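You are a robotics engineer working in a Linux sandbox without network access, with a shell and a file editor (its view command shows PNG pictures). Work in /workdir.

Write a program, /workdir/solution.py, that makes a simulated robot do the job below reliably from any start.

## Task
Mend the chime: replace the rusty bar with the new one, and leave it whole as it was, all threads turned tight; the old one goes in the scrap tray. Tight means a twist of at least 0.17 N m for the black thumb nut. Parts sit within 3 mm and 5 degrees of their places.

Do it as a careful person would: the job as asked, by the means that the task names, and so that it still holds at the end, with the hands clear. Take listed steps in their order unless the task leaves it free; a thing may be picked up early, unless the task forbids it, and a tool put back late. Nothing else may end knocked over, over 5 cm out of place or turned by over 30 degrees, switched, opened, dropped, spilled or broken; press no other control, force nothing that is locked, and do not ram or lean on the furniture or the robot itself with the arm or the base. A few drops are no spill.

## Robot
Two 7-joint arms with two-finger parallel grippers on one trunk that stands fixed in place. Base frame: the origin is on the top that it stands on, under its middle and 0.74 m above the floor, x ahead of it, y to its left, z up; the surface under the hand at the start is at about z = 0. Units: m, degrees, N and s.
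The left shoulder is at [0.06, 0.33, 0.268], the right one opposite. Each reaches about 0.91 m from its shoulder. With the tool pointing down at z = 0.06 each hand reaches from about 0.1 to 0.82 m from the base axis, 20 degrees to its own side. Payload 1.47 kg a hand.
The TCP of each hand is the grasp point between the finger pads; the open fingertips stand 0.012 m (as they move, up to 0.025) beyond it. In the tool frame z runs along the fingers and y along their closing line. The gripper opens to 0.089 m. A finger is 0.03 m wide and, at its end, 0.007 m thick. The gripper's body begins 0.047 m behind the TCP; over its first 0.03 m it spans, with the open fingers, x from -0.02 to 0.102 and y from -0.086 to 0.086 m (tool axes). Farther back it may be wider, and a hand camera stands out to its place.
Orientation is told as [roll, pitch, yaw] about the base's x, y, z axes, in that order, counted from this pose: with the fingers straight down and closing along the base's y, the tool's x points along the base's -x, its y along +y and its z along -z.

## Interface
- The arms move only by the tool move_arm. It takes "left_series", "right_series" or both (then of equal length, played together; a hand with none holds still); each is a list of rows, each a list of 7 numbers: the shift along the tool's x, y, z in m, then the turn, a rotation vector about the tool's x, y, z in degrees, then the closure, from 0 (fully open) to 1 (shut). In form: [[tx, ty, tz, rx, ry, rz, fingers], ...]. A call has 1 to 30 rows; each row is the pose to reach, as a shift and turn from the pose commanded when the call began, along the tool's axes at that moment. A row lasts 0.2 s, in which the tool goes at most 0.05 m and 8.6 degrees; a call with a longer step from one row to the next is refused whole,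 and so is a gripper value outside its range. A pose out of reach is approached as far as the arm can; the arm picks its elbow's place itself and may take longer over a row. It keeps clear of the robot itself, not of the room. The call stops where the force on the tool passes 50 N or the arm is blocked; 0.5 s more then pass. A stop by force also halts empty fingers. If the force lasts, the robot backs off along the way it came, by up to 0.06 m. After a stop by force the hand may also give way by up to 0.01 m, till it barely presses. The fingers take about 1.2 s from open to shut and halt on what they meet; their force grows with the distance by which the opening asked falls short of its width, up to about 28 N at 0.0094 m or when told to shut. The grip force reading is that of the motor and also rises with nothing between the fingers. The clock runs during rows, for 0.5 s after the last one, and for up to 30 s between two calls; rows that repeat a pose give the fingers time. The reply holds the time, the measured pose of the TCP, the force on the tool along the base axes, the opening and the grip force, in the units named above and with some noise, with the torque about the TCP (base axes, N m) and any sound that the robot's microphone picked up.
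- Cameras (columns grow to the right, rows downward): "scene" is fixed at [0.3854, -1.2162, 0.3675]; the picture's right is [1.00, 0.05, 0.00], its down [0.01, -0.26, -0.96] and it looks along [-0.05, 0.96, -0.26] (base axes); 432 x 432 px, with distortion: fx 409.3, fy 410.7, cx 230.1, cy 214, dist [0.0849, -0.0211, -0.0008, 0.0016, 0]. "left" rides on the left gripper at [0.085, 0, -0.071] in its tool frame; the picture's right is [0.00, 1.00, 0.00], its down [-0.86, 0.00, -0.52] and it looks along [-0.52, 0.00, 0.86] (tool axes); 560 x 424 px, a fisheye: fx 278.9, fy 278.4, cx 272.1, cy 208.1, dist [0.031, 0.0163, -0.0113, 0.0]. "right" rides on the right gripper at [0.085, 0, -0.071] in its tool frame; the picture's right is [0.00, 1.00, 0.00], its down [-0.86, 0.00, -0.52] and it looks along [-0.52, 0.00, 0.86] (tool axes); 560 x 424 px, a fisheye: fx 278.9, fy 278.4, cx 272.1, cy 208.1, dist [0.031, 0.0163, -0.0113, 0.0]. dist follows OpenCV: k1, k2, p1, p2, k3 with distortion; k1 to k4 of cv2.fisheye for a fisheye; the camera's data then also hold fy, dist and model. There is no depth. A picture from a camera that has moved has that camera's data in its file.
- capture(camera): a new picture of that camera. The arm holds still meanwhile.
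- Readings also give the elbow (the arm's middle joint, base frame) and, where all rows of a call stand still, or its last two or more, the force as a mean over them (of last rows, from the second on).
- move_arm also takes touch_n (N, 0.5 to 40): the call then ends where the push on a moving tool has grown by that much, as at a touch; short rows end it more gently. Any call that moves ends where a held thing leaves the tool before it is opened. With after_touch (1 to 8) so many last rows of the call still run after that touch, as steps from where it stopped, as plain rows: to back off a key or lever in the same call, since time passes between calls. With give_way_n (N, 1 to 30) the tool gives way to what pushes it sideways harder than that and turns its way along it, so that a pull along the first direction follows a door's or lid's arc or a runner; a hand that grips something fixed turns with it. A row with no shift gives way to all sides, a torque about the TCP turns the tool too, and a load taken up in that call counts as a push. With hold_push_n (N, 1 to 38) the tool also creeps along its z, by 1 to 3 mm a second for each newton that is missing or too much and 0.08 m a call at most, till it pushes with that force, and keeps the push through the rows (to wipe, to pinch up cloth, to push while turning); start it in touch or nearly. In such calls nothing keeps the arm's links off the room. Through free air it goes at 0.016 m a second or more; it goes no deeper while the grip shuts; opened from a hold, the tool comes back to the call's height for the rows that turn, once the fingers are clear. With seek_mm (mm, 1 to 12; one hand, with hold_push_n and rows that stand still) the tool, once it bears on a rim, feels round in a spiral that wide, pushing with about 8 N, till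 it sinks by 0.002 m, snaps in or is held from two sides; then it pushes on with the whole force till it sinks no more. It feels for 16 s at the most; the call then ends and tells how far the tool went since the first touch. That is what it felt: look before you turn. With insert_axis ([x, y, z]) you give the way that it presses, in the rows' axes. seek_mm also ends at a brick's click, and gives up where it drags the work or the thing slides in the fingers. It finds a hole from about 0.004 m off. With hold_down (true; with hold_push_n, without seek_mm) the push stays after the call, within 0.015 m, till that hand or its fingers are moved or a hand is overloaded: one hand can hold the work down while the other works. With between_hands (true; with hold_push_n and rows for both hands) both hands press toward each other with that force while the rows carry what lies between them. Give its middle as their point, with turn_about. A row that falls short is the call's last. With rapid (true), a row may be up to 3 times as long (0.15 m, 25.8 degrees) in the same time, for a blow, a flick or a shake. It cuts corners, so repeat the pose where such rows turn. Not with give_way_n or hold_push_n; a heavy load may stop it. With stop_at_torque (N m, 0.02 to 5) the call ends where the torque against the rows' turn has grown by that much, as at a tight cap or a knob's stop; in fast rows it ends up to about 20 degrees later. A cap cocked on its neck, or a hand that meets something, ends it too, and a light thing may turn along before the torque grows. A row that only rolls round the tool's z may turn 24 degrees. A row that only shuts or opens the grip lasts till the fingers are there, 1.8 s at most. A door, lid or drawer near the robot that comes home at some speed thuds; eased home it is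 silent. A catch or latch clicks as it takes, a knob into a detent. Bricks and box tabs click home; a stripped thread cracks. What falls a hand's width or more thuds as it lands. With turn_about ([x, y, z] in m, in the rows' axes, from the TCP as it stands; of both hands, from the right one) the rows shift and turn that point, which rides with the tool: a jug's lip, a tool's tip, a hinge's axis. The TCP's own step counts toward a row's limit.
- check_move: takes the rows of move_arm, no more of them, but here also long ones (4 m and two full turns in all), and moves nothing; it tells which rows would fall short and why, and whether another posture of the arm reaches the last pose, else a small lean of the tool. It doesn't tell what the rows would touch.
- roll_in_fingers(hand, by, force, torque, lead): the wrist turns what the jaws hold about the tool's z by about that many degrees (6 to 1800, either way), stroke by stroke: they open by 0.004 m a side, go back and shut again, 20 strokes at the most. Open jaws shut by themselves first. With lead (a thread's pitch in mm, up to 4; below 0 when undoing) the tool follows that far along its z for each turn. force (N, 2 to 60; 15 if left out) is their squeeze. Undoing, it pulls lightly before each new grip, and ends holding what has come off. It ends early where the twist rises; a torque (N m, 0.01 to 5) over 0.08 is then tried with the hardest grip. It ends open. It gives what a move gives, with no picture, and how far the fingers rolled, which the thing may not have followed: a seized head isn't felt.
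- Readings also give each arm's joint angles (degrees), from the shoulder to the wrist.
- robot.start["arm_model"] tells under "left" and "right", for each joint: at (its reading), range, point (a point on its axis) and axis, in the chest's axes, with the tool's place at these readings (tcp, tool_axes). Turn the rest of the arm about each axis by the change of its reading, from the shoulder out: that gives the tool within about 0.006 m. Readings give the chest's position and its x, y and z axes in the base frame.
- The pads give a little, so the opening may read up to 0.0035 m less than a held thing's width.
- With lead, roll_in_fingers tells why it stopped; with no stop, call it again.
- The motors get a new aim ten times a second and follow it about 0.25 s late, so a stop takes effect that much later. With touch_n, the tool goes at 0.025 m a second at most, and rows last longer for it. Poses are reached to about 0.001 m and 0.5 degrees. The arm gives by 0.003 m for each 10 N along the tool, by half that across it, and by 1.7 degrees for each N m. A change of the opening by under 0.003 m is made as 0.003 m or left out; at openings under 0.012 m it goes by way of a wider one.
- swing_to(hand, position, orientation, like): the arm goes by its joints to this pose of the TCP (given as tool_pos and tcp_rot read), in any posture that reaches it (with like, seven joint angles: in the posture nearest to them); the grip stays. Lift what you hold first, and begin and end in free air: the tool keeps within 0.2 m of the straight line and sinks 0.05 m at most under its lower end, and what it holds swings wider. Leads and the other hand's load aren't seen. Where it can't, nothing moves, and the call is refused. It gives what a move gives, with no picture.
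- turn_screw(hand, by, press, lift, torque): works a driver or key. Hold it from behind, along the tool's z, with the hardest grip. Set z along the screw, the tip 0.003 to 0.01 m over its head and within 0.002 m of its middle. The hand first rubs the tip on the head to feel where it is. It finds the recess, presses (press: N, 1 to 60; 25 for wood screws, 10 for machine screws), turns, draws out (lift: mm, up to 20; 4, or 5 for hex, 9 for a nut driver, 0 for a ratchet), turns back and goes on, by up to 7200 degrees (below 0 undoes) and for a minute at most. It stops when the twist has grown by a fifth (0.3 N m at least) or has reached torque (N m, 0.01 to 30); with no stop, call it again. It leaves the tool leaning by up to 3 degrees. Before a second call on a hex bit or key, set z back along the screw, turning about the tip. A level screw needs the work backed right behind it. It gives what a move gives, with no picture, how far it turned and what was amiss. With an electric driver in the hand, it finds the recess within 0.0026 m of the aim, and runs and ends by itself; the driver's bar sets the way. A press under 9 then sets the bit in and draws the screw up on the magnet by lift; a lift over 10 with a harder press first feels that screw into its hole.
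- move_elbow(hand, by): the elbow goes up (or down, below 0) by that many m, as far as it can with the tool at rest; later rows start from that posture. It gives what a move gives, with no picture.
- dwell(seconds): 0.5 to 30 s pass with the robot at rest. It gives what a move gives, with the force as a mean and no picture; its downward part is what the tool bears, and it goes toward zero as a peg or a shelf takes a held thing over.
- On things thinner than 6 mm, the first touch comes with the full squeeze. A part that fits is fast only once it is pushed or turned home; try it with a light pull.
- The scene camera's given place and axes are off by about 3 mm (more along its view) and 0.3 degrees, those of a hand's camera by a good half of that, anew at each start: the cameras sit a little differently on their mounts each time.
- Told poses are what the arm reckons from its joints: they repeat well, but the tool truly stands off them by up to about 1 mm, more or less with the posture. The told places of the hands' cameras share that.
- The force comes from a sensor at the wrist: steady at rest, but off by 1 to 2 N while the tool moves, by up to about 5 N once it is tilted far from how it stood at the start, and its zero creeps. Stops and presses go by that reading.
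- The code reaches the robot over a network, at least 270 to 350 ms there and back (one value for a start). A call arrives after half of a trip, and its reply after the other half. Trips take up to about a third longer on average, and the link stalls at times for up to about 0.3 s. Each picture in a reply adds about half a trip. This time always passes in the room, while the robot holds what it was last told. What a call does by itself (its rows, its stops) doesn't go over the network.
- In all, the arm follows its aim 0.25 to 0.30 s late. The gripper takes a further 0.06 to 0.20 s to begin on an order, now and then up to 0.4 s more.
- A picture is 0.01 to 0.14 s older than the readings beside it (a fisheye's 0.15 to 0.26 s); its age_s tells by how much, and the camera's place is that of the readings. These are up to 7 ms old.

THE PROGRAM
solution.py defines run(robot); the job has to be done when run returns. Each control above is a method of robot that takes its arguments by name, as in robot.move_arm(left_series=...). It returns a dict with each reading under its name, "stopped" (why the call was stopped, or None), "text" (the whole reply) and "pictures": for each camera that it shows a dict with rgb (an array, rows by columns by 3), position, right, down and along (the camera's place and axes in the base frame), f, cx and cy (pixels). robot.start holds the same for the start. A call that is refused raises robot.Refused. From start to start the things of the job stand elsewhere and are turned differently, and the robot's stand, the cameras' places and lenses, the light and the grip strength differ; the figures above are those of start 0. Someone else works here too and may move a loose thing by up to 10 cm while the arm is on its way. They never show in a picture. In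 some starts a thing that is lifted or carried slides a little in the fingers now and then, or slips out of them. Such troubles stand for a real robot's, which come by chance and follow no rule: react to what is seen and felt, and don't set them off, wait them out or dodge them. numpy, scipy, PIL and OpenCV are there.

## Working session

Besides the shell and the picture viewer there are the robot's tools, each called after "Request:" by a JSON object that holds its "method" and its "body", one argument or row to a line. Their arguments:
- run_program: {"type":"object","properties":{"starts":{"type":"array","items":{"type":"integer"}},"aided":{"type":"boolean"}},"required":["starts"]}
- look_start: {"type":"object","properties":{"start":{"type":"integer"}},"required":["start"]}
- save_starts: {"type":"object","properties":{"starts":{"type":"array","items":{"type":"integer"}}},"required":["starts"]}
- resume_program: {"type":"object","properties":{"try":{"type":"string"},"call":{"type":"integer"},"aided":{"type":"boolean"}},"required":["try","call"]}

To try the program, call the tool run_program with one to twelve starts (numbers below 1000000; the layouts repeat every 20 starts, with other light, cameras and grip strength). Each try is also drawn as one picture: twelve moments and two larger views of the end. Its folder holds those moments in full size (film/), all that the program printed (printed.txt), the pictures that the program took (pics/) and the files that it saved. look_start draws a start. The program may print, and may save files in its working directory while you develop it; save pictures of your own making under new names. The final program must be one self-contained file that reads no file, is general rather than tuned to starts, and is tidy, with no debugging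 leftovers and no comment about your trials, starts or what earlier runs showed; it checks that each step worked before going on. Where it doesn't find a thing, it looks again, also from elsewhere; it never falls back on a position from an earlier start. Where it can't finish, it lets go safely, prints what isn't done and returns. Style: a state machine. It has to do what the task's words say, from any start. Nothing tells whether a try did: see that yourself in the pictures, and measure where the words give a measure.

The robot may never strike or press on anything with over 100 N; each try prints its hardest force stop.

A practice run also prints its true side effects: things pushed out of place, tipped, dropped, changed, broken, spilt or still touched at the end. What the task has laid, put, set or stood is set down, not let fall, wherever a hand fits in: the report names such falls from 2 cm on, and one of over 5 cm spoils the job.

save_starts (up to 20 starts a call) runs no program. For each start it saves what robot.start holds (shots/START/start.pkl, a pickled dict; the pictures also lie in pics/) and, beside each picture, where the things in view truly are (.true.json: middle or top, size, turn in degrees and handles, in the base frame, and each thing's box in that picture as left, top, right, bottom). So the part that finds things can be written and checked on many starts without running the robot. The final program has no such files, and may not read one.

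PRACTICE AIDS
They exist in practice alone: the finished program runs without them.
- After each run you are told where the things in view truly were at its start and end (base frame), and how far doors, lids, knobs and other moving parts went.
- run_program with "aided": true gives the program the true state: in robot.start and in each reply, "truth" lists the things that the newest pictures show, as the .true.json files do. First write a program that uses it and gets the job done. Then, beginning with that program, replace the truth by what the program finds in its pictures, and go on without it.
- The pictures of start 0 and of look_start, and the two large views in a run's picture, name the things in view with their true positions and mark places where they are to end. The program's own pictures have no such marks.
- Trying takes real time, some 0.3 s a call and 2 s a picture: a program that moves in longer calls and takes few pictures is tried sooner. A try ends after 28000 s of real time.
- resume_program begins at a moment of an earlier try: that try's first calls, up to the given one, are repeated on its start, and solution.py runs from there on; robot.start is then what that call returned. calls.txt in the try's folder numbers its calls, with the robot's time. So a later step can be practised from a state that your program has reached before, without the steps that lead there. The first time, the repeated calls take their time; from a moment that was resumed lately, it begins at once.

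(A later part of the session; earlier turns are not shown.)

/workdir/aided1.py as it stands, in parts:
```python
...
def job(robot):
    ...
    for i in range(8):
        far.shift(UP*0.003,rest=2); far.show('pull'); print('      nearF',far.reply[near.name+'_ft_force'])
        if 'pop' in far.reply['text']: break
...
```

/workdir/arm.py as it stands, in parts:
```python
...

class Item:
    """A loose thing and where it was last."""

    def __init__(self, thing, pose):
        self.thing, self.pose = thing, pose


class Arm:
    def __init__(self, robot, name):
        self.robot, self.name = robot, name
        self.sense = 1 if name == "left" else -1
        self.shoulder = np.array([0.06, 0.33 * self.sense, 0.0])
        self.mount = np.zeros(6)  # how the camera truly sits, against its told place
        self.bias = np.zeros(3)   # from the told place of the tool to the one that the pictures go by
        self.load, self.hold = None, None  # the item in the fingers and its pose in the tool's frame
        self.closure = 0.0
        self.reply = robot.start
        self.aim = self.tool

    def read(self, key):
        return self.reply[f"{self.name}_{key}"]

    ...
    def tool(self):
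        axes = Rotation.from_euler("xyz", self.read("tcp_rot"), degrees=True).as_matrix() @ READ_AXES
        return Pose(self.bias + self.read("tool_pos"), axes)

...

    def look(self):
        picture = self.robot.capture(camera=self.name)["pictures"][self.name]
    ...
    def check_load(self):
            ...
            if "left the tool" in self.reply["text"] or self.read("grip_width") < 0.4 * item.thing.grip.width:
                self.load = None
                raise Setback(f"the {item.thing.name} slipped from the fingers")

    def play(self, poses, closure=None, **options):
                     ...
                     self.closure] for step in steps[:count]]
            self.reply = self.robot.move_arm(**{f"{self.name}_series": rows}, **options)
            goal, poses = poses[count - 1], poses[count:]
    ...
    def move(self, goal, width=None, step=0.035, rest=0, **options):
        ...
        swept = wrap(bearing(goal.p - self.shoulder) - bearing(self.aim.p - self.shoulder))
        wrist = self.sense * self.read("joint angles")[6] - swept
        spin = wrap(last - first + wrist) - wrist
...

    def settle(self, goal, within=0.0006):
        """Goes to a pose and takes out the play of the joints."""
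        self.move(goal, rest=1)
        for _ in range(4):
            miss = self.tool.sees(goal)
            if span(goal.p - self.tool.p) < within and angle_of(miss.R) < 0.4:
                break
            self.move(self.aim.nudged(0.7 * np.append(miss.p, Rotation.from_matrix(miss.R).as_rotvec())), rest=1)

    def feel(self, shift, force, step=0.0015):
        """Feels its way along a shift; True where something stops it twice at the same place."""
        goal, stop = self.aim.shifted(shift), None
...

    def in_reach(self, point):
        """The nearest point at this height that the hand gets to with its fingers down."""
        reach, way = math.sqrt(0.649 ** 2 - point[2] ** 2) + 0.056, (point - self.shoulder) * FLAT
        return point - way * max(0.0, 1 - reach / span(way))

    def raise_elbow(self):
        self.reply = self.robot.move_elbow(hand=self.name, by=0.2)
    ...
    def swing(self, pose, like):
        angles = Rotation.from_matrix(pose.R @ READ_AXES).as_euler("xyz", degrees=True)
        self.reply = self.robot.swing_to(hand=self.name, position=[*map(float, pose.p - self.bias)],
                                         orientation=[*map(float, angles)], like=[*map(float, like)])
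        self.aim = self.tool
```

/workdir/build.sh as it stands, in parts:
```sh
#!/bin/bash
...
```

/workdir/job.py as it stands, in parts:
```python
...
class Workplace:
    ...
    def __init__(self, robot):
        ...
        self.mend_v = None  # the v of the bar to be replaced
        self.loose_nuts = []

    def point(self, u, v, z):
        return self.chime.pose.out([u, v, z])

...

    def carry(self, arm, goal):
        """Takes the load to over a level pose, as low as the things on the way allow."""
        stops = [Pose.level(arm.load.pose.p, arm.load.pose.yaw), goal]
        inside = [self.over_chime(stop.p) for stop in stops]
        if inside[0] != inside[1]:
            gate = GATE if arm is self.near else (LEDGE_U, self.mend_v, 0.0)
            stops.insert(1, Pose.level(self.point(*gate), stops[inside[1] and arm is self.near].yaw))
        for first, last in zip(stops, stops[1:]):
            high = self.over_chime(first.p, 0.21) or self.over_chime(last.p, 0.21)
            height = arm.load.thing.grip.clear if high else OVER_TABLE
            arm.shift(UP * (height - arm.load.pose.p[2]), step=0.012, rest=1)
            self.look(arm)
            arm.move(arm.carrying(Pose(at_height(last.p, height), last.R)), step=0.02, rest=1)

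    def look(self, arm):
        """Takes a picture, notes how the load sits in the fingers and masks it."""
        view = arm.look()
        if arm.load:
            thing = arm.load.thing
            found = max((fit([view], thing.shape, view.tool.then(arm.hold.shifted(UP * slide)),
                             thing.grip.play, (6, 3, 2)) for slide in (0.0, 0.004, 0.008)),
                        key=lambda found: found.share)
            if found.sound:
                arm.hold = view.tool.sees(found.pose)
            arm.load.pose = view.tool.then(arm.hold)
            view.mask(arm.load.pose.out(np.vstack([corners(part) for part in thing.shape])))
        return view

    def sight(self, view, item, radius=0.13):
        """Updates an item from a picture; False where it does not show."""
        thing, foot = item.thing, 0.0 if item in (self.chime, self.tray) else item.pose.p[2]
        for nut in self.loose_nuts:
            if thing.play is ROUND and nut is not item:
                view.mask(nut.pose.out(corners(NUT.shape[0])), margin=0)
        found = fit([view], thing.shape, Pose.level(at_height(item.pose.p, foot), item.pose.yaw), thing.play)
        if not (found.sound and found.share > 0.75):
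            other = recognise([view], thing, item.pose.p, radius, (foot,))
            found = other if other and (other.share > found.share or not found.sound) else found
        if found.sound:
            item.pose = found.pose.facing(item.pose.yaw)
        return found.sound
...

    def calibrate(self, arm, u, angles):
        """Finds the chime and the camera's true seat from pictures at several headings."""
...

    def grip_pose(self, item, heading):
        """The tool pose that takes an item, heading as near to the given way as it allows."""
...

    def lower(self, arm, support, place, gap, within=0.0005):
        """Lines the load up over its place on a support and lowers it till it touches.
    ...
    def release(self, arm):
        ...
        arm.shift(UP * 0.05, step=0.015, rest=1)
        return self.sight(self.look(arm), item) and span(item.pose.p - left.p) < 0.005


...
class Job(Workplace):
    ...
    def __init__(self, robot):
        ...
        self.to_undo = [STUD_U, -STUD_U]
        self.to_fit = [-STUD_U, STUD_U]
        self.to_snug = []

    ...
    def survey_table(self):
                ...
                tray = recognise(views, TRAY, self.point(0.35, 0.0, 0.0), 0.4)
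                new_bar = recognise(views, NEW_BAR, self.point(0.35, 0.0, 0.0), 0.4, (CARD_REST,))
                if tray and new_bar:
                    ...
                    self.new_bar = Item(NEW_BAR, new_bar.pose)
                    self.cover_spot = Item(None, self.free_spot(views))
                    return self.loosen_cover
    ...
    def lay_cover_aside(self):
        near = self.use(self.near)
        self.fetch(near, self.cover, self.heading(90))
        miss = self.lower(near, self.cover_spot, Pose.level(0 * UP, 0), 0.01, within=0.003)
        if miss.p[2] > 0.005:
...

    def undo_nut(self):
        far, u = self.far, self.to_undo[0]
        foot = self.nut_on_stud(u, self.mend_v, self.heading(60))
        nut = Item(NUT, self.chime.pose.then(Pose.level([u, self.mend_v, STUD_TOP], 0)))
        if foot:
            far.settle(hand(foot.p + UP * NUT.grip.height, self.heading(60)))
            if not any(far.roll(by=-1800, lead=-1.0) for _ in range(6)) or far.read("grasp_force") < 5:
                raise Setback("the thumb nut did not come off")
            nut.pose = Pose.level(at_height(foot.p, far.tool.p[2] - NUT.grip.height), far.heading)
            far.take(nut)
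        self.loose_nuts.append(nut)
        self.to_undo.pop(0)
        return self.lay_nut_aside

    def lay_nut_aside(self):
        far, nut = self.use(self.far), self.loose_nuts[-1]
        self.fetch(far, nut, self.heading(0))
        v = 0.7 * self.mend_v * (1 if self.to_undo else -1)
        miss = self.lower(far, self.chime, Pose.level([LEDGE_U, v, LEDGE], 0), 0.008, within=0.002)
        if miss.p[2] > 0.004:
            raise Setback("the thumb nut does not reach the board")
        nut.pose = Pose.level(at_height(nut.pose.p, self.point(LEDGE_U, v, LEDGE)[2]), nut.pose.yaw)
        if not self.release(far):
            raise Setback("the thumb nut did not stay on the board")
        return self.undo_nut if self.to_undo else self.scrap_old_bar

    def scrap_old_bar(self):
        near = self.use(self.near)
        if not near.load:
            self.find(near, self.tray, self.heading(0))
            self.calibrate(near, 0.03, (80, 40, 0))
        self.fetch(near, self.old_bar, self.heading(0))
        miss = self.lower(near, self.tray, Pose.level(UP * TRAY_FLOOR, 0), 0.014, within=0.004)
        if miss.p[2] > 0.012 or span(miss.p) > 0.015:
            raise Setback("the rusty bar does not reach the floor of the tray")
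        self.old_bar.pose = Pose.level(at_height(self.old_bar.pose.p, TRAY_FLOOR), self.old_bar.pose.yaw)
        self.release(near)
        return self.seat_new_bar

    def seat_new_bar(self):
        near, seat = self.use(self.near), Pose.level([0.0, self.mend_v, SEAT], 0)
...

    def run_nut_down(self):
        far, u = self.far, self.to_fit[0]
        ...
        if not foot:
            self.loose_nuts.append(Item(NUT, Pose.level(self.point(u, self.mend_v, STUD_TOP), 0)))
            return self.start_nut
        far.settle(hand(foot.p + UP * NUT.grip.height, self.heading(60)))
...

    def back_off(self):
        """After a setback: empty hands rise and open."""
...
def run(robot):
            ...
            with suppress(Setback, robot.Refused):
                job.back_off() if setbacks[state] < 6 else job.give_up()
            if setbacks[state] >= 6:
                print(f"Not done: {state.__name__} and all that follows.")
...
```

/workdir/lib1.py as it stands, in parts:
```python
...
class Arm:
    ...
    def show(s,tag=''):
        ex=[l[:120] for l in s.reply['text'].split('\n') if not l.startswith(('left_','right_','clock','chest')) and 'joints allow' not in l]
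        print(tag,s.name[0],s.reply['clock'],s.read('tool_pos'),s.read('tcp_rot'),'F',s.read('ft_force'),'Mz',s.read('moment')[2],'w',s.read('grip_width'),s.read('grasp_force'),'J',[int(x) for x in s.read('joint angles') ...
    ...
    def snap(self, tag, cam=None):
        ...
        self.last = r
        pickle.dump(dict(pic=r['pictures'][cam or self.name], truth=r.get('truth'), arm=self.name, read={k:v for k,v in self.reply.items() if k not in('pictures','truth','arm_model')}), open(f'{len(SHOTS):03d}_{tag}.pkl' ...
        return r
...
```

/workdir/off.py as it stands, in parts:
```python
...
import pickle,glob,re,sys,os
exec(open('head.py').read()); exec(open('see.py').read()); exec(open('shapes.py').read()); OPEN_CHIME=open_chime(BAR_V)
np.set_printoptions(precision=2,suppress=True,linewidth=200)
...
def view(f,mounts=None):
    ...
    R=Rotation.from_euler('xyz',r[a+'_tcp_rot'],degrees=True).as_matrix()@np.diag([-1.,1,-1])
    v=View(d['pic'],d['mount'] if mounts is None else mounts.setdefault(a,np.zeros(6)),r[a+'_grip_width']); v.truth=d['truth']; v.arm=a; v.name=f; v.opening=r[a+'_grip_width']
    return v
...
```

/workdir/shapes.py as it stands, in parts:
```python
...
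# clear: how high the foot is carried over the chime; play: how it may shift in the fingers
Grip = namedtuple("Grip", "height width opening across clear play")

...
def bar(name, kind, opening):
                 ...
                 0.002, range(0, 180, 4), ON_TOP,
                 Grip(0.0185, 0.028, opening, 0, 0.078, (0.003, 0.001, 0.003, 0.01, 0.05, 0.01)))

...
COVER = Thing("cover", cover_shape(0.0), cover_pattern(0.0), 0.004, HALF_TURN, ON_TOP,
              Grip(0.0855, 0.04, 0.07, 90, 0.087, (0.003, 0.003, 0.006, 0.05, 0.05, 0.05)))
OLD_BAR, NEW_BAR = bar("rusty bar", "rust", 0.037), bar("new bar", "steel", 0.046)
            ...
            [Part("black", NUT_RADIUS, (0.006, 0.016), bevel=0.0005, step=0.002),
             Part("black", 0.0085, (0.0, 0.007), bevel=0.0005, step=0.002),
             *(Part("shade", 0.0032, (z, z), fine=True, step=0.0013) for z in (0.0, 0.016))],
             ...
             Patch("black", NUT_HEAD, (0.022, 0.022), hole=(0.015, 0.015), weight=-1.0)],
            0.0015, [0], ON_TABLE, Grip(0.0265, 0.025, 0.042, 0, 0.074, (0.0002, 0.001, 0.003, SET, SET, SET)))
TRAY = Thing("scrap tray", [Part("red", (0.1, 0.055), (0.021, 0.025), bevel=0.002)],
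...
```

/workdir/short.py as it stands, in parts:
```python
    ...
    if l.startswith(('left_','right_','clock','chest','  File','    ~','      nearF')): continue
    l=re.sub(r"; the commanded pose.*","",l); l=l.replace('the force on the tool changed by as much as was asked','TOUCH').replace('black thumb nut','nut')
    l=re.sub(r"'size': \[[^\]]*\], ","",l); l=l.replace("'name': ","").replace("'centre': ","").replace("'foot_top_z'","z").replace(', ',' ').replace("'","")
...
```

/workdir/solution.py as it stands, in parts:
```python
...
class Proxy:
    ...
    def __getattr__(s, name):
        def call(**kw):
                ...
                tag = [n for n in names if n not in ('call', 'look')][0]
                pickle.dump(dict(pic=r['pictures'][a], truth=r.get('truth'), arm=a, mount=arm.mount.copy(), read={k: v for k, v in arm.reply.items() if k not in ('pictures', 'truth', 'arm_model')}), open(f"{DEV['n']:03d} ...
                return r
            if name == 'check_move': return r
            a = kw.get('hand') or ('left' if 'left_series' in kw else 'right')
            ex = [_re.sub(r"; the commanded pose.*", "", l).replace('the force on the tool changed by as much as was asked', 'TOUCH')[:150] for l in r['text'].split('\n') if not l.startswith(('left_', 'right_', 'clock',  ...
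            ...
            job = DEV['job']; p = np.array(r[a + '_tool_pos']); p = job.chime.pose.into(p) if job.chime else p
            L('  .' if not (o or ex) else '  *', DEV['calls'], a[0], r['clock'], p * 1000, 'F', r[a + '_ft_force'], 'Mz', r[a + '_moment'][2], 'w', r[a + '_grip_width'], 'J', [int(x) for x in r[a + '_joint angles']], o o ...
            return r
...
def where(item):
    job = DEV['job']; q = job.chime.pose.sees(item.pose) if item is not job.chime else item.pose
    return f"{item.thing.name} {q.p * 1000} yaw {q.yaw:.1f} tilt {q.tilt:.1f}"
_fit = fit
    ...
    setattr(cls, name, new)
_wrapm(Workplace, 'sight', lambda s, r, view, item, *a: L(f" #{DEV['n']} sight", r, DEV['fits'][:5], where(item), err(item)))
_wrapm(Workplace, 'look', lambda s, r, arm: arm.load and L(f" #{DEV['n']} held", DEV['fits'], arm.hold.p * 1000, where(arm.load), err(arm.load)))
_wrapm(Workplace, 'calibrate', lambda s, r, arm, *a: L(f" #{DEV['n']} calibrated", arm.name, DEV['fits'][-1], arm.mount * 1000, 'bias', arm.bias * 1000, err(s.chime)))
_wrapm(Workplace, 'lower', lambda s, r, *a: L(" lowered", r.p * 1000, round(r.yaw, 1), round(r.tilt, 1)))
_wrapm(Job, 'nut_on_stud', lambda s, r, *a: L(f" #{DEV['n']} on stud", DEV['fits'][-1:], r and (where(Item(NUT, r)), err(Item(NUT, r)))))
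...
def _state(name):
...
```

View /workdir/tmp/a.png

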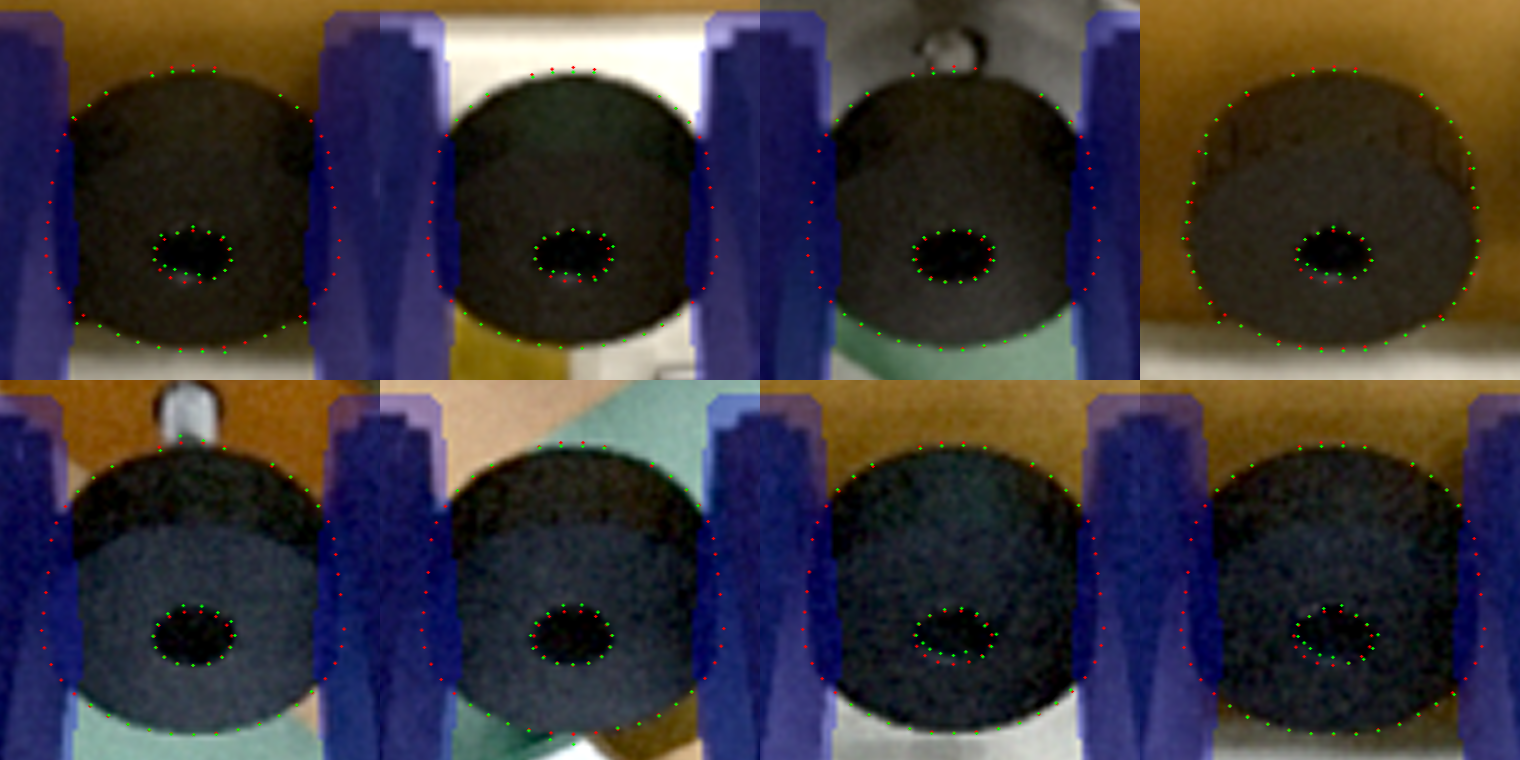

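```bash
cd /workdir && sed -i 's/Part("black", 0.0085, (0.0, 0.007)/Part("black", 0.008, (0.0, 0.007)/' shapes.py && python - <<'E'
def sub(path, old, new):
    s=open(path).read(); assert s.count(old)==1,(path,old,s.count(old)); open(path,'w').write(s.replace(old,new))
def between(path, a, b, new):
    s=open(path).read(); i=s.index(a); j=s.index(b,i) if b else len(s); open(path,'w').write(s[:i]+new+s[j:])

between('arm.py','class Item:','class Arm:','''class Item:
    """A loose thing and where it was last; once it is lost it may lie anywhere near, any way up."""

    def __init__(self, thing, pose):
        self.thing, self.pose = thing, pose
        self.lost, self.misses = False, 0

    @property
    def corners(self):
        return self.pose.out(corners(self.thing.shape))

    @property
    def foot(self):
        return self.corners[:, 2].min()

    @property
    def middle(self):
        return self.pose.out(self.thing.shape[0].middle)


''')
sub('arm.py','''                self.load = None
                raise Setback(f"the {item.thing.name} slipped''','''                self.load, item.lost = None, True
                raise Setback(f"the {item.thing.name} slipped''')
between('arm.py','    def settle(','    def feel(','''    def settle(self, goal, within=0.0006):
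        """Goes to a pose and takes out the play of the joints."""
        if np.linalg.norm(goal.p - self.tool.p) > 0.004 or angle_of(self.tool.sees(goal).R) > 3:
            self.move(goal, rest=1)
        for _ in range(4):
            miss = self.tool.sees(goal)
            if span(miss.p) < within and abs(miss.p[2]) < 0.0015 and angle_of(miss.R) < 0.4:
                break
            self.move(self.aim.nudged(0.7 * np.append(miss.p, Rotation.from_matrix(miss.R).as_rotvec())), rest=1)

''')

between('job.py','    def carry(','    def calibrate(','''    def carry(self, arm, goal):
        """Takes the load to over a level pose, as low as the things on the way allow."""
        stops = [Pose.level(arm.load.pose.p, arm.load.pose.yaw), goal]
        inside = [self.over_chime(stop.p) for stop in stops]
        if inside[0] != inside[1]:
            gate = GATE if arm is self.near else (LEDGE_U, self.mend_v, 0.0)
            stops.insert(1, Pose.level(self.point(*gate), stops[inside[1] and arm is self.near].yaw))
        for first, last in zip(stops, stops[1:]):
            high = self.over_chime(first.p, 0.21) or self.over_chime(last.p, 0.21)
            height = arm.load.thing.grip.clear if high else OVER_TABLE
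            arm.shift(UP * (height - arm.load.foot), step=0.012, rest=1)
            self.look(arm)
            arm.move(arm.carrying(Pose(at_height(last.p, height), last.R)), step=0.02, rest=1)

    def look(self, arm):
        """Takes a picture, notes how the load sits in the fingers and masks it."""
        view = arm.look()
        if arm.load:
            thing = arm.load.thing
            found = max((fit([view], thing.shape, view.tool.then(arm.hold.shifted(UP * slide)),
                             thing.grip.play, (6, 3, 2), view.tool.R) for slide in (0.0, 0.004, 0.008)),
                        key=lambda found: found.share)
            if found.sound:
                arm.hold = view.tool.sees(found.pose)
            arm.load.pose = view.tool.then(arm.hold)
            view.mask(arm.load.corners)
        return view

    def mask_twins(self, view, item):
        """Keeps the other nuts out of the search for one."""
        if item.thing is NUT:
            for nut in self.loose_nuts:
                if nut is not item:
                    view.mask(nut.corners, margin=0)
            for u, v in self.fast_nuts:
                view.mask(self.point(u, v, SEAT + BAR_THICK) + corners(NUT.shape), margin=0)

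    def sight(self, view, item, radius=0.13):
        """Updates an item from a picture; False where it does not show."""
        thing, guess = item.thing, item.pose
        level = guess.tilt < 4
        if level:
            guess = Pose.level(guess.p * (FLAT if item in (self.chime, self.tray) else 1), guess.yaw)
        self.mask_twins(view, item)
        found = fit([view], thing.shape, guess, thing.play)
        if level and not (found.sound and found.share > 0.75):
            other = recognise([view], thing, guess.p, radius, guess.p[2])
            found = other if other and (other.share > found.share or not found.sound) else found
        if found.sound:
            item.pose = found.pose.facing(guess.yaw) if level else found.pose
        return found.sound

    def look_from(self, arm, point, heading):
        self.travel(arm, arm.in_reach(point), heading, width=WIDE)
        return self.look(arm)

    def find(self, arm, item, heading):
        """Looks for an item from over its last place, then from higher up and other sides."""
        for height, turn in ((TRAVEL, 0), (0.28, 0), (0.28, 40), (0.28, -40)):
            if item.lost:
                return self.search(arm, item)
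            if self.sight(self.look_from(arm, at_height(item.pose.p, height), heading + turn), item):
                return
            item.lost = item.thing.grip is not None
        raise Setback(f"the {item.thing.name} is not to be seen")

    def search(self, arm, item):
        """Works out how a lost item lies from pictures taken from three sides, first from afar."""
        for radius, above, beyond in ((0.2 + 0.05 * item.misses, 0.17, 0.0), (0.03, 0.08, 0.04)):
            views, height = [], max(item.corners[:, 2].max() + above, 0.115)
            for angle in (0, 45, 90) if abs(wrap(arm.heading - self.heading(0))) < 45 else (90, 45, 0):
                point = at_height(item.middle, height) + beyond * toward(self.heading(angle))
                views.append(self.look_from(arm, point, self.heading(angle)))
                self.mask_twins(views[-1], item)
            found = locate(views, item.thing, item.middle, radius)
            if not found:
                item.misses += 1
                raise Setback(f"the {item.thing.name} is not to be seen")
            item.pose = found.pose
        item.lost = False

''')
between('job.py','    def grip_pose(','    def lower(','''    def grip_pose(self, item, heading, lean):
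        """The tool pose that takes an item as it lies, heading as near to the given way as it allows.

        After a miss it is another one.
        """
        grip = item.thing.grip
        if item.thing is NUT:
            if 15 < item.pose.tilt < 165:
                heading += wrap(bearing(item.pose.R[:, 2]) - heading, 180)
            heading += self.side * (0, 0, 90, 45)[item.misses % 4]
            pose = hand(at_height(item.middle, item.foot + grip.height + lean * 0.0002), heading, lean)
            return pose.shifted(toward(heading) * lean * 0.0006)
        item.pose = item.pose.facing(heading - self.side * grip.across)
        pose = item.pose.then(hand(UP * grip.height, self.side * grip.across))
        pose = pose.shifted(pose.R[:, 0] * grip.length * (0, 0, 0.25, -0.25, 0.4, -0.4)[item.misses % 6])
        heading, tilt = heading_and_tilt(pose.R)
        tilt *= min(1.0, 0.5 / (np.linalg.norm(tilt) + 1e-9))
        return Pose(pose.p, Rotation.from_rotvec(tilt).as_matrix() @ hand(UP, heading).R)

    def grasp(self, arm, item, heading, lean=0.0):
        """Takes hold of an item that has just been found."""
        grip, name, seen = item.thing.grip, item.thing.name, item.pose.p
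        goal = self.grip_pose(item, heading, lean)
        self.travel(arm, goal.out(-UP * HOVER), bearing(goal.R[:, 0]), width=grip.opening)
        if not self.sight(self.look(arm), item) or span(item.pose.p - seen) > 0.01:
            raise Setback(f"the {name} is no longer where it was")
        goal, seen = self.grip_pose(item, heading, lean), item.pose.p
        arm.settle(Pose(goal.out(-UP * 0.75 * HOVER), goal.R), 0.001)
        if arm.feel(goal.R[:, 2] * arm.tool.into(goal.p)[2], 4, step=0.005) \\
                and arm.tool.into(goal.p)[2] > 0.0075:
            item.lost, item.misses = True, item.misses + 1
            raise Setback(f"something keeps the fingers from the {name}")
        if not self.sight(self.look(arm), item) or span(item.pose.p - seen) > 0.003:
            raise Setback(f"the {name} is no longer where it was")
        arm.fingers(0.0)
        if not 0.55 * grip.width < arm.read("grip_width") < 1.2 * grip.width:
            arm.fingers(grip.opening)
            item.lost, item.misses = True, item.misses + 1
            raise Setback(f"the fingers missed the {name}")
        if item.thing is NUT and item.pose.tilt < 15:
            item.pose = Pose.level(item.pose.p, arm.heading)
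        item.misses = 0
        arm.take(item)
        self.look(arm)

    def fetch(self, arm, item, heading):
        """Finds an item, takes it and lifts it free, unless it is in the hand; False where it is fast."""
        if arm.load is not item:
            self.find(arm, item, heading)
            self.grasp(arm, item, heading)
            if arm.feel(UP * 0.012, 7, step=0.002):
                arm.fingers(item.thing.grip.opening)
        return arm.load is item

''')
sub('job.py','''        return self.sight(self.look(arm), item) and span(item.pose.p - left.p) < 0.005
''','''        item.lost = not self.sight(self.look(arm), item) or span(item.pose.p - left.p) > 0.005
        return not item.lost
''')
sub('job.py','''        self.loose_nuts = []

''','''        self.loose_nuts = []
        self.fast_nuts = {(u, v) for u in (-STUD_U, STUD_U) for v in (-BAR_V, BAR_V)}

''')
sub('job.py','''0.4, (CARD_REST,))''','''0.4, CARD_REST)''')
sub('job.py','''        self.fetch(near, self.cover, self.heading(90))
        miss = self.lower(near, self.cover_spot''','''        if not self.fetch(near, self.cover, self.heading(90)):
            return self.loosen_cover
        miss = self.lower(near, self.cover_spot''')
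between('job.py','    def undo_nut(','    def run_nut_down(','''    def undo_nut(self):
        far, u = self.far, self.to_undo[0]
        foot = self.nut_on_stud(u, self.mend_v, self.heading(60))
        nut = Item(NUT, self.chime.pose.then(Pose.level([u, self.mend_v, STUD_TOP], 0)))
        if foot:
            far.settle(hand(foot.p + UP * NUT.grip.height, self.heading(60)))
            if not any(far.roll(by=-1800, lead=-1.0) for _ in range(6)) or far.read("grasp_force") < 5:
                raise Setback("the thumb nut did not come off")
            nut.pose = Pose.level(at_height(foot.p, far.tool.p[2] - NUT.grip.height), far.heading)
            far.take(nut)
        nut.lost = not foot
        self.loose_nuts.append(nut)
        self.fast_nuts.remove((self.to_undo.pop(0), self.mend_v))
        return self.lay_nut_aside

    def nut_place(self):
        """Where on the board's ledge the nut at hand is kept."""
        return Pose.level([LEDGE_U, 0.7 * self.mend_v * (1 if len(self.loose_nuts) == 1 else -1), LEDGE], 0)

    def lay_nut_aside(self):
        nut, place = self.loose_nuts[-1], self.nut_place()
        if nut.lost or self.far.load is not nut:
            self.recover_nut()
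        else:
            if self.lower(self.far, self.chime, place, 0.008, within=0.002).p[2] > 0.004:
                raise Setback("the thumb nut does not reach the board")
            nut.pose = Pose.level(at_height(nut.pose.p, self.point(*place.p)[2]), nut.pose.yaw)
            if not self.release(self.far):
                raise Setback("the thumb nut did not stay on the board")
        return self.undo_nut if self.to_undo else self.scrap_old_bar

    def recover_nut(self):
        """Brings a fallen nut back to its place on the ledge and tips it over until it stands.

        The far hand fetches it off the chime; only the near hand has room to lean.
        """
        nut, place = self.loose_nuts[-1], self.point(*self.nut_place().p)
        for _ in range(6):
            self.search(self.worker, nut)
            upright, (u, _, z) = nut.pose.tilt < 15, self.chime.pose.into(nut.middle)
            if upright and np.linalg.norm(nut.pose.p - place) < 0.01:
                return
            if u < 0.105 and span(nut.middle - self.far.shoulder) < 0.68:
                arm, heading, lean = self.use(self.far), self.heading(35), 0
            elif upright:
                arm, heading, lean = self.use(self.near), self.heading(0), 0
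            else:
                arm, lean = self.use(self.near), 10 * (z > LEDGE)
                heading = bearing(nut.pose.R[:, 2]) if nut.pose.tilt < 165 else self.heading(180)
            self.grasp(arm, nut, heading, lean)
            arm.shift(UP * (NUT.grip.clear - nut.foot), step=0.012)
            heading, lean = (0, 0) if upright or arm is self.far else (180, max(lean - nut.pose.tilt, -60))
            goal = hand(at_height(place, arm.aim.p[2]), self.heading(heading))
            arm.move(goal, step=0.02)
            goal = hand(goal.p, self.heading(heading), lean)
            arm.move(goal.shifted((place - goal.then(arm.hold).out(UP * NUT_HEAD)) * FLAT), rest=1)
            arm.feel(UP * (place[2] + 0.01 - nut.foot), 3, step=0.005)
            arm.feel(-UP * 0.02, 2.5)
            arm.fingers(NUT.grip.opening)
            nut.lost = True
            arm.shift(UP * 0.07, step=0.015)
        raise Setback("the thumb nut does not stand on the board")

    def in_tray(self, item):
        return (np.abs(self.tray.pose.into(item.corners)) < (0.1, 0.055, 0.02)).all()

    def scrap_old_bar(self):
        near, old_bar = self.use(self.near), self.old_bar
        if old_bar.lost:
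            self.search(near, old_bar)
        elif not near.load:
            self.find(near, self.tray, self.heading(0))
            self.calibrate(near, 0.03, (80, 40, 0))
        if near.load or not self.in_tray(old_bar):
            if not self.fetch(near, old_bar, self.heading(0)):
                raise Setback("the rusty bar is stuck")
            miss = self.lower(near, self.tray, Pose.level(UP * TRAY_FLOOR, 0), 0.014, within=0.004)
            if miss.p[2] > 0.012 or span(miss.p) > 0.015:
                raise Setback("the rusty bar does not reach the floor of the tray")
            old_bar.pose = Pose.level(at_height(old_bar.pose.p, TRAY_FLOOR), old_bar.pose.yaw)
            if not self.release(near) or not self.in_tray(old_bar):
                raise Setback("the rusty bar does not lie in the tray")
        return self.seat_new_bar

    def seat_new_bar(self):
        near, seat = self.use(self.near), Pose.level([0.0, self.mend_v, SEAT], 0)
        if not self.fetch(near, self.new_bar, self.heading(0)):
            raise Setback("the new bar is stuck")
        if self.lower(near, self.chime, seat, 0.016, within=0.0005).p[2] > 0.005:
            near.shift(UP * 0.008, step=0.004, rest=1)
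            raise Setback("the new bar does not go down over the studs")
        self.new_bar.pose = self.chime.pose.then(seat)
        if not self.release(near) or span(self.new_bar.pose.p - self.point(*seat.p)) > 0.0025:
            raise Setback("the new bar does not lie on its seat")
        return self.start_nut

    def start_nut(self):
        """Sets a nut on its stud, gives it a third of a turn and tugs to feel that it has caught."""
        nut, u = self.loose_nuts[-1], self.to_fit[0]
        if nut.lost:
            self.recover_nut()
        far = self.use(self.far)
        if far.load is not nut:
            self.find(far, nut, self.heading(0))
            if nut.pose.tilt > 15:
                nut.lost = True
                raise Setback("the thumb nut has fallen over")
        if self.fetch(far, nut, self.heading(0)):
            place = Pose.level([u, self.mend_v, STUD_TOP], 60 * self.side + 60)
            self.lower(far, self.chime, place, 0.005, within=0.0005)
            far.play([far.carrying(Pose.level(nut.pose.p, nut.pose.yaw - 8 * k)) for k in range(1, 16)],
                     hold_push_n=4)
            if not far.feel(UP * 0.006, 4, step=0.0007):
                raise Setback("the thumb nut has not caught its thread")
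            far.fingers(0.036)
        self.loose_nuts.pop()
        self.fast_nuts.add((u, self.mend_v))
        return self.run_nut_down

''')
sub('job.py','''            self.loose_nuts.append(Item(NUT, Pose.level(self.point(u, self.mend_v, STUD_TOP), 0)))
''','''            self.fast_nuts.remove((u, self.mend_v))
            self.loose_nuts.append(Item(NUT, Pose.level(self.point(u, self.mend_v, STUD_TOP), 0)))
            self.loose_nuts[-1].lost = True
''')
sub('job.py','''        if not near.load:
            self.find(near, self.chime, self.heading(90))
        self.fetch(near, self.cover, self.heading(90))
''','''        if not near.load and not self.cover.lost:
            self.find(near, self.chime, self.heading(90))
        if not self.fetch(near, self.cover, self.heading(90)):
            raise Setback("the cover is stuck")
''')
sub('shapes.py','''"height width opening across clear play")''','''"height length width opening across clear play")''')
sub('shapes.py','Grip(0.0185, 0.028,','Grip(0.0185, 0.152, 0.028,')
sub('shapes.py','Grip(0.0855, 0.04,','Grip(0.0855, 0.1, 0.04,')
sub('shapes.py','Grip(0.0265, 0.025,','Grip(0.0265, 0.0, 0.025,')
E
sed -i 's/setbacks\[state\] < 6/setbacks[state] < 14/; s/setbacks\[state\] >= 6/setbacks[state] >= 14/' job.py; grep -n "ROUND\|corners(" *.py | grep -v "^t[0-9]\|solution"
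```

```text
arm.py:37:    def corners(self):
arm.py:38:        return self.pose.out(corners(self.thing.shape))
job.py:113:                view.mask(self.point(u, v, SEAT + BAR_THICK) + corners(NUT.shape), margin=0)
see.py:160:def corners(shape):
```

```bash
cd /workdir && cat > ed.py <<'E'
def sub(path, old, new):
    s=open(path).read(); assert s.count(old)==1,(path,old,s.count(old)); open(path,'w').write(s.replace(old,new))
def between(path, a, b, new):
    s=open(path).read(); i=s.index(a); j=s.index(b,i) if b else len(s); open(path,'w').write(s[:i]+new+s[j:])
E
python - <<'E'
from ed import *
between('arm.py','    def in_reach(','    def raise_elbow(','''    def in_reach(self, point):
        """The nearest point at this height that the hand gets to with its fingers down."""
        reach, way = math.sqrt(0.649 ** 2 - point[2] ** 2) + 0.056, (point - self.shoulder) * FLAT
        return point + way * (np.clip(span(way), 0.165, reach) / span(way) - 1)

''')
sub('job.py','''            item.pose = found.pose
        item.lost = False
''','''            item.pose = found.pose
        item.lost = item.thing is NUT and item.pose.tilt > 15
''')
sub('job.py','''            self.find(arm, item, heading)
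            self.grasp(arm, item, heading)
''','''            self.find(arm, item, heading)
            if item.lost:
                raise Setback(f"the {item.thing.name} has fallen over")
            self.grasp(arm, item, heading)
''')
sub('job.py','''        self.to_fit = [-STUD_U, STUD_U]
''','''        self.to_fit = []
''')
sub('job.py','''            raise Setback("the new bar does not lie on its seat")
''','''            raise Setback("the new bar does not lie on its seat")
        self.to_fit = [-STUD_U, STUD_U]
''')
between('job.py','    def lay_nut_aside(','    def in_tray(','''    def lay_nut_aside(self):
        nut, place = self.loose_nuts[-1], self.nut_place()
        if nut.lost:
            return self.recover_nut
        if self.far.load or np.linalg.norm(nut.pose.p - self.point(*place.p)) > 0.01:
            far = self.use(self.far)
            if not self.fetch(far, nut, self.heading(0)):
                raise Setback("the thumb nut is stuck")
            if self.lower(far, self.chime, place, 0.008, within=0.002).p[2] > 0.004:
                raise Setback("the thumb nut does not reach the board")
            nut.pose = Pose.level(at_height(nut.pose.p, self.point(*place.p)[2]), nut.pose.yaw)
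            if not self.release(far):
                raise Setback("the thumb nut did not stay on the board")
        return self.undo_nut if self.to_undo else self.scrap_old_bar

    def recover_nut(self):
        """Finds a fallen nut and, unless the far hand can take it as it is, moves it one step on.

        The far hand brings it off the chime to the ledge; there the near hand, which has room to
        lean, tips it over stroke by stroke until it stands on its neck.
        """
        nut, place = self.loose_nuts[-1], self.point(*self.nut_place().p)
        if not self.worker.load:
            self.search(self.worker, nut)
            u, _, z = self.chime.pose.into(nut.middle)
            reached = span(nut.middle - self.far.shoulder) < 0.7
            if reached and not nut.lost:
                return self.start_nut if self.to_fit else self.lay_nut_aside
            if reached and u < 0.105:
                self.grasp(self.use(self.far), nut, self.heading(35))
            elif nut.lost:
                heading = bearing(nut.pose.R[:, 2]) if nut.pose.tilt < 165 else self.heading(180)
                self.grasp(self.use(self.near), nut, heading, lean=10 * (z > LEDGE))
            else:
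                self.grasp(self.use(self.near), nut, self.heading(0))
        arm, heading, lean = self.worker, self.heading(0), 0
        if arm is self.near and nut.lost:
            heading, lean = self.heading(180), max(arm.lean - nut.pose.tilt, -60)
        arm.shift(UP * (NUT.grip.clear - nut.foot), step=0.012)
        arm.go(at_height(place, arm.aim.p[2]), heading, step=0.02)
        goal = hand(arm.aim.p, heading, lean)
        arm.move(goal.shifted((place - goal.then(arm.hold).out(UP * NUT_HEAD)) * FLAT), rest=1)
        if not arm.feel(UP * (place[2] + 0.01 - nut.foot), 3, step=0.005):
            arm.feel(-UP * 0.02, 2.5)
        arm.fingers(NUT.grip.opening)
        arm.shift(UP * 0.07, step=0.015)
        return self.recover_nut

''')
between('job.py','    def start_nut(','        if self.fetch(far, nut','''    def start_nut(self):
        """Sets a nut on its stud, gives it a third of a turn and tugs to feel that it has caught."""
        nut, u = self.loose_nuts[-1], self.to_fit[0]
        if nut.lost:
            return self.recover_nut
        far = self.use(self.far)
''')
sub('job.py','''            if not far.feel(UP * 0.006, 4, step=0.0007):
''','''            if not far.feel(UP * 0.006, 4, step=0.0007):
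                nut.misses += 1
                nut.lost = nut.misses > 2
''')
sub('arm.py','''    def look(self):''','''    @property
    def lean(self):
        return math.degrees(math.asin(-self.aim.R[2, 0]))

    def look(self):''')
E
cat > dev.py <<'E'


# ================================================================ development logging (not in the final program)
import pickle, traceback, re as _re, sys as _sys
_log = open('log.txt', 'w'); _print = print
np.set_printoptions(precision=1, suppress=True, linewidth=200, floatmode='fixed')
def L(*a): _print(*a, file=_log, flush=True)
def print(*a): L('!!', *a)
DEV = dict(n=0, truth=None, job=None, calls=0, state='', drops=Counter(), budget={}, hazard=0.05, stop=None, resume=None, salt=0)
def _stack():
    f = _sys._getframe(); names = []
    while f: names.append(f.f_code.co_name); f = f.f_back
    return names
class Proxy:
    def __init__(s, r): s._r = r; s.Refused = r.Refused; s.start = r.start
    def __getattr__(s, name):
        def call(**kw):
            a = kw.get('hand') or kw.get('camera') or ('left' if 'left_series' in kw else 'right')
            job = DEV['job']; arm = [x for x in job.arms if x.name == a][0]; key = DEV['state']; k = None
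            if name == 'move_arm' and arm.load and len(kw) == 1 and 'carry' in _stack() and DEV['drops'][key] < DEV['budget'].get(key, 0):
                rows = kw[a + '_series']; k = next((k for k in range(min(26, len(rows))) if DEV['rng'].random() < DEV['hazard']), None)
            if k is not None:
                DEV['drops'][key] += 1
                s._r.move_arm(**{a + '_series': rows[:k] + [r[:6] + [1 - (arm.load.thing.grip.width + .008) / WIDE] for r in (rows[k:] + rows[-1:] * 4)[:4]]}); DEV['calls'] += 1
                r = dict(s._r.move_arm(**{a + '_series': [[0, 0, 0, 0, 0, 0, 1]]})); r['stopped'] = 'the held thing left the tool'; r['text'] += '\nINJECTED: the held thing left the tool'
            else:
                r = getattr(s._r, name)(**kw)
            DEV['calls'] += 1
            if name == 'capture':
                DEV['truth'] = r.get('truth'); DEV['n'] += 1
                tag = [n for n in _stack() if n not in ('call', 'look', 'new', '_stack', 'look_from')][0]
                pickle.dump(dict(pic=r['pictures'][a], truth=r.get('truth'), arm=a, mount=arm.mount.copy(), chime=job.chime and (job.chime.pose.p, job.chime.pose.R), read={k: v for k, v in arm.reply.items() if k not in ('pictures', 'truth', 'arm_model')}), open(f"{DEV['n']:03d}_{tag}.pkl", 'wb'))
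                return r
            ex = [_re.sub(r"; the commanded pose.*", "", l).replace('the force on the tool changed by as much as was asked', 'TOUCH')[:150] for l in r['text'].split('\n') if not l.startswith(('left_', 'right_', 'clock', 'chest')) and 'joints allow' not in l]
            o = {k: v for k, v in kw.items() if not k.endswith('series') and k not in ('hand', 'position', 'orientation', 'like')}
            p = np.array(r[a + '_tool_pos']); p = job.chime.pose.into(p) if job.chime else p
            L('  .' if not (o or ex) else '  *', DEV['calls'], a[0], r['clock'], p * 1000, 'F', r[a + '_ft_force'], 'Mz', r[a + '_moment'][2], 'w', r[a + '_grip_width'], 'J', [int(x) for x in r[a + '_joint angles']], o or '', *ex)
            return r
        return call
NAMES = {'chime': 'door chime base', 'cover': 'chime cover', 'thumb nut': 'black thumb nut'}
def err(item):
    ts = [t for t in DEV['truth'] or [] if t['name'] == NAMES.get(item.thing.name, item.thing.name) and 'centre' in t]
    if not ts: return ''
    c = item.pose.out(UP * ts[0]['size'][2] / 2)
    t = min(ts, key=lambda t: span(np.array(t['centre']) - c))
    return f"err {(c - t['centre']) * 1000} yaw {wrap(item.pose.yaw - t['yaw'], 180):.1f} truetilt {t['tilt']}"
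def where(item):
    job = DEV['job']; q = job.chime.pose.sees(item.pose) if item is not job.chime else item.pose
    return f"{item.thing.name} {q.p * 1000} yaw {q.yaw:.1f} tilt {q.tilt:.1f}" + (f" axis {bearing(q.R[:, 2]):.0f}" if q.tilt > 4 else '')
_fit = fit
def fit(*a, **k):
    r = _fit(*a, **k); DEV.setdefault('fits', []).append(round(float(r.share), 2)); return r
_locate = locate
def locate(views, thing, around, radius):
    r = _locate(views, thing, around, radius)
    pickle.dump(dict(n=DEV['n'], count=len(views), thing=thing.name, around=around, radius=radius, clear=[np.packbits(v.clear > .5) for v in views], found=r and (r.pose.p, r.pose.R)), open(f"loc_{DEV['n']:03d}.pk", 'wb'))
    L(f" #{DEV['n']} locate", thing.name, r and f"{r.matched} {r.share:.2f} {where(Item(thing, r.pose))} {err(Item(thing, r.pose))}"); return r
def _wrapm(cls, name, after):
    old = getattr(cls, name)
    def new(self, *a, **k):
        DEV['fits'] = []
        r = old(self, *a, **k); after(self, r, *a); return r
    new.__name__ = name
    setattr(cls, name, new)
_wrapm(Workplace, 'sight', lambda s, r, view, item, *a: L(f" #{DEV['n']} sight", r, DEV['fits'][:5], where(item), err(item)))
_wrapm(Workplace, 'look', lambda s, r, arm: arm.load and L(f" #{DEV['n']} held", DEV['fits'], arm.hold.p * 1000, where(arm.load), err(arm.load)))
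_wrapm(Workplace, 'calibrate', lambda s, r, arm, *a: L(f" #{DEV['n']} calibrated", arm.name, DEV['fits'][-1], arm.mount * 1000, 'bias', arm.bias * 1000, err(s.chime)))
_wrapm(Workplace, 'lower', lambda s, r, *a: L(" lowered", r.p * 1000, round(r.yaw, 1), round(r.tilt, 1)))
_wrapm(Job, 'nut_on_stud', lambda s, r, *a: L(f" #{DEV['n']} on stud", DEV['fits'][-1:], r and (where(Item(NUT, r)), err(Item(NUT, r)))))
_wrapm(Job, 'free_spot', lambda s, r, *a: L(" spot", s.chime.pose.into(r.p) * 1000, where(s.tray), err(s.tray), where(s.new_bar), err(s.new_bar)))
def _things(): return {k: v for k, v in globals().items() if isinstance(v, Thing)}
class _Dump(pickle.Pickler):
    def persistent_id(s, o):
        if isinstance(o, Proxy): return 'robot'
        if isinstance(o, Thing): return next((k for k, v in _things().items() if v is o), 'open')
        if isinstance(o, type) and o.__name__ in ('Pose', 'Item', 'Arm'): return 'class ' + o.__name__
class _Load(pickle.Unpickler):
    def persistent_load(s, k): return DEV['robot'] if k == 'robot' else open_chime(BAR_V) if k == 'open' else globals()[k.split()[-1]]
_init = Job.__init__
def _new_init(self, robot):
    DEV['job'], DEV['robot'] = self, robot
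    if DEV['resume']:
        import io, base64
        state, DEV['calls'], DEV['n'], fields = _Load(io.BytesIO(base64.b64decode(DEV['resume']))).load()
        robot.start = fields['arms'][0].reply; _init(self, robot); vars(self).update(fields); self.find_chime = getattr(self, state)
    else: _init(self, robot)
    DEV['rng'] = np.random.default_rng(int(1e4 * np.abs(self.arms[0].read('tool_pos')).sum()) + int(10 * np.abs(self.arms[1].read('joint angles')).sum()) + DEV['salt'])
    globals().get('SETUP', lambda j: None)(self)
Job.__init__ = _new_init
def _state(name):
    old = getattr(Job, name)
    def new(self):
        L('==', name, 'call', DEV['calls']); DEV['state'] = name
        if name == DEV['stop']: return None
        for a in self.arms: a.reply = {k: v for k, v in a.reply.items() if k not in ('pictures', 'truth', 'arm_model')}
        _Dump(open(f"state_{DEV['calls']:04d}.pk", 'wb')).dump((name, DEV['calls'], DEV['n'], {k: v for k, v in vars(self).items() if not callable(v)}))
        return old(self)
    new.__name__ = name
    setattr(Job, name, new)
for _n, _f in list(vars(Job).items()):
    if callable(_f) and _f.__code__.co_argcount == 1 and _f.__name__ == _n and not _n.startswith('_') and _n not in ('back_off', 'give_up', 'nut_on_stud', 'free_spot', 'nut_place', 'undone'): _state(_n)
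_run = run
def run(robot):
    try: _run(Proxy(robot))
    except Exception: L(traceback.format_exc()); _print(traceback.format_exc()[-300:])
E
cat > res.sh <<'E'
#!/bin/bash
# ./res.sh RUN_DIR CALL [extra files] : builds a solution that resumes at that state snapshot
cd /workdir; echo "DEV['resume'] = '$(base64 -w0 runs/$1/state_$(printf %04d $2).pk)'" > tmp/resume.py; shift; shift; ./build.sh dev.py "$@" tmp/resume.py
E
chmod +x res.sh
cat > c1.py <<'E'
def SETUP(job):
    DEV['budget'] = dict(lay_cover_aside=2); DEV['hazard'] = 0.06; DEV['stop'] = 'inspect_chime'
E
./build.sh dev.py c1.py
```

```text
1391 solution.py
```

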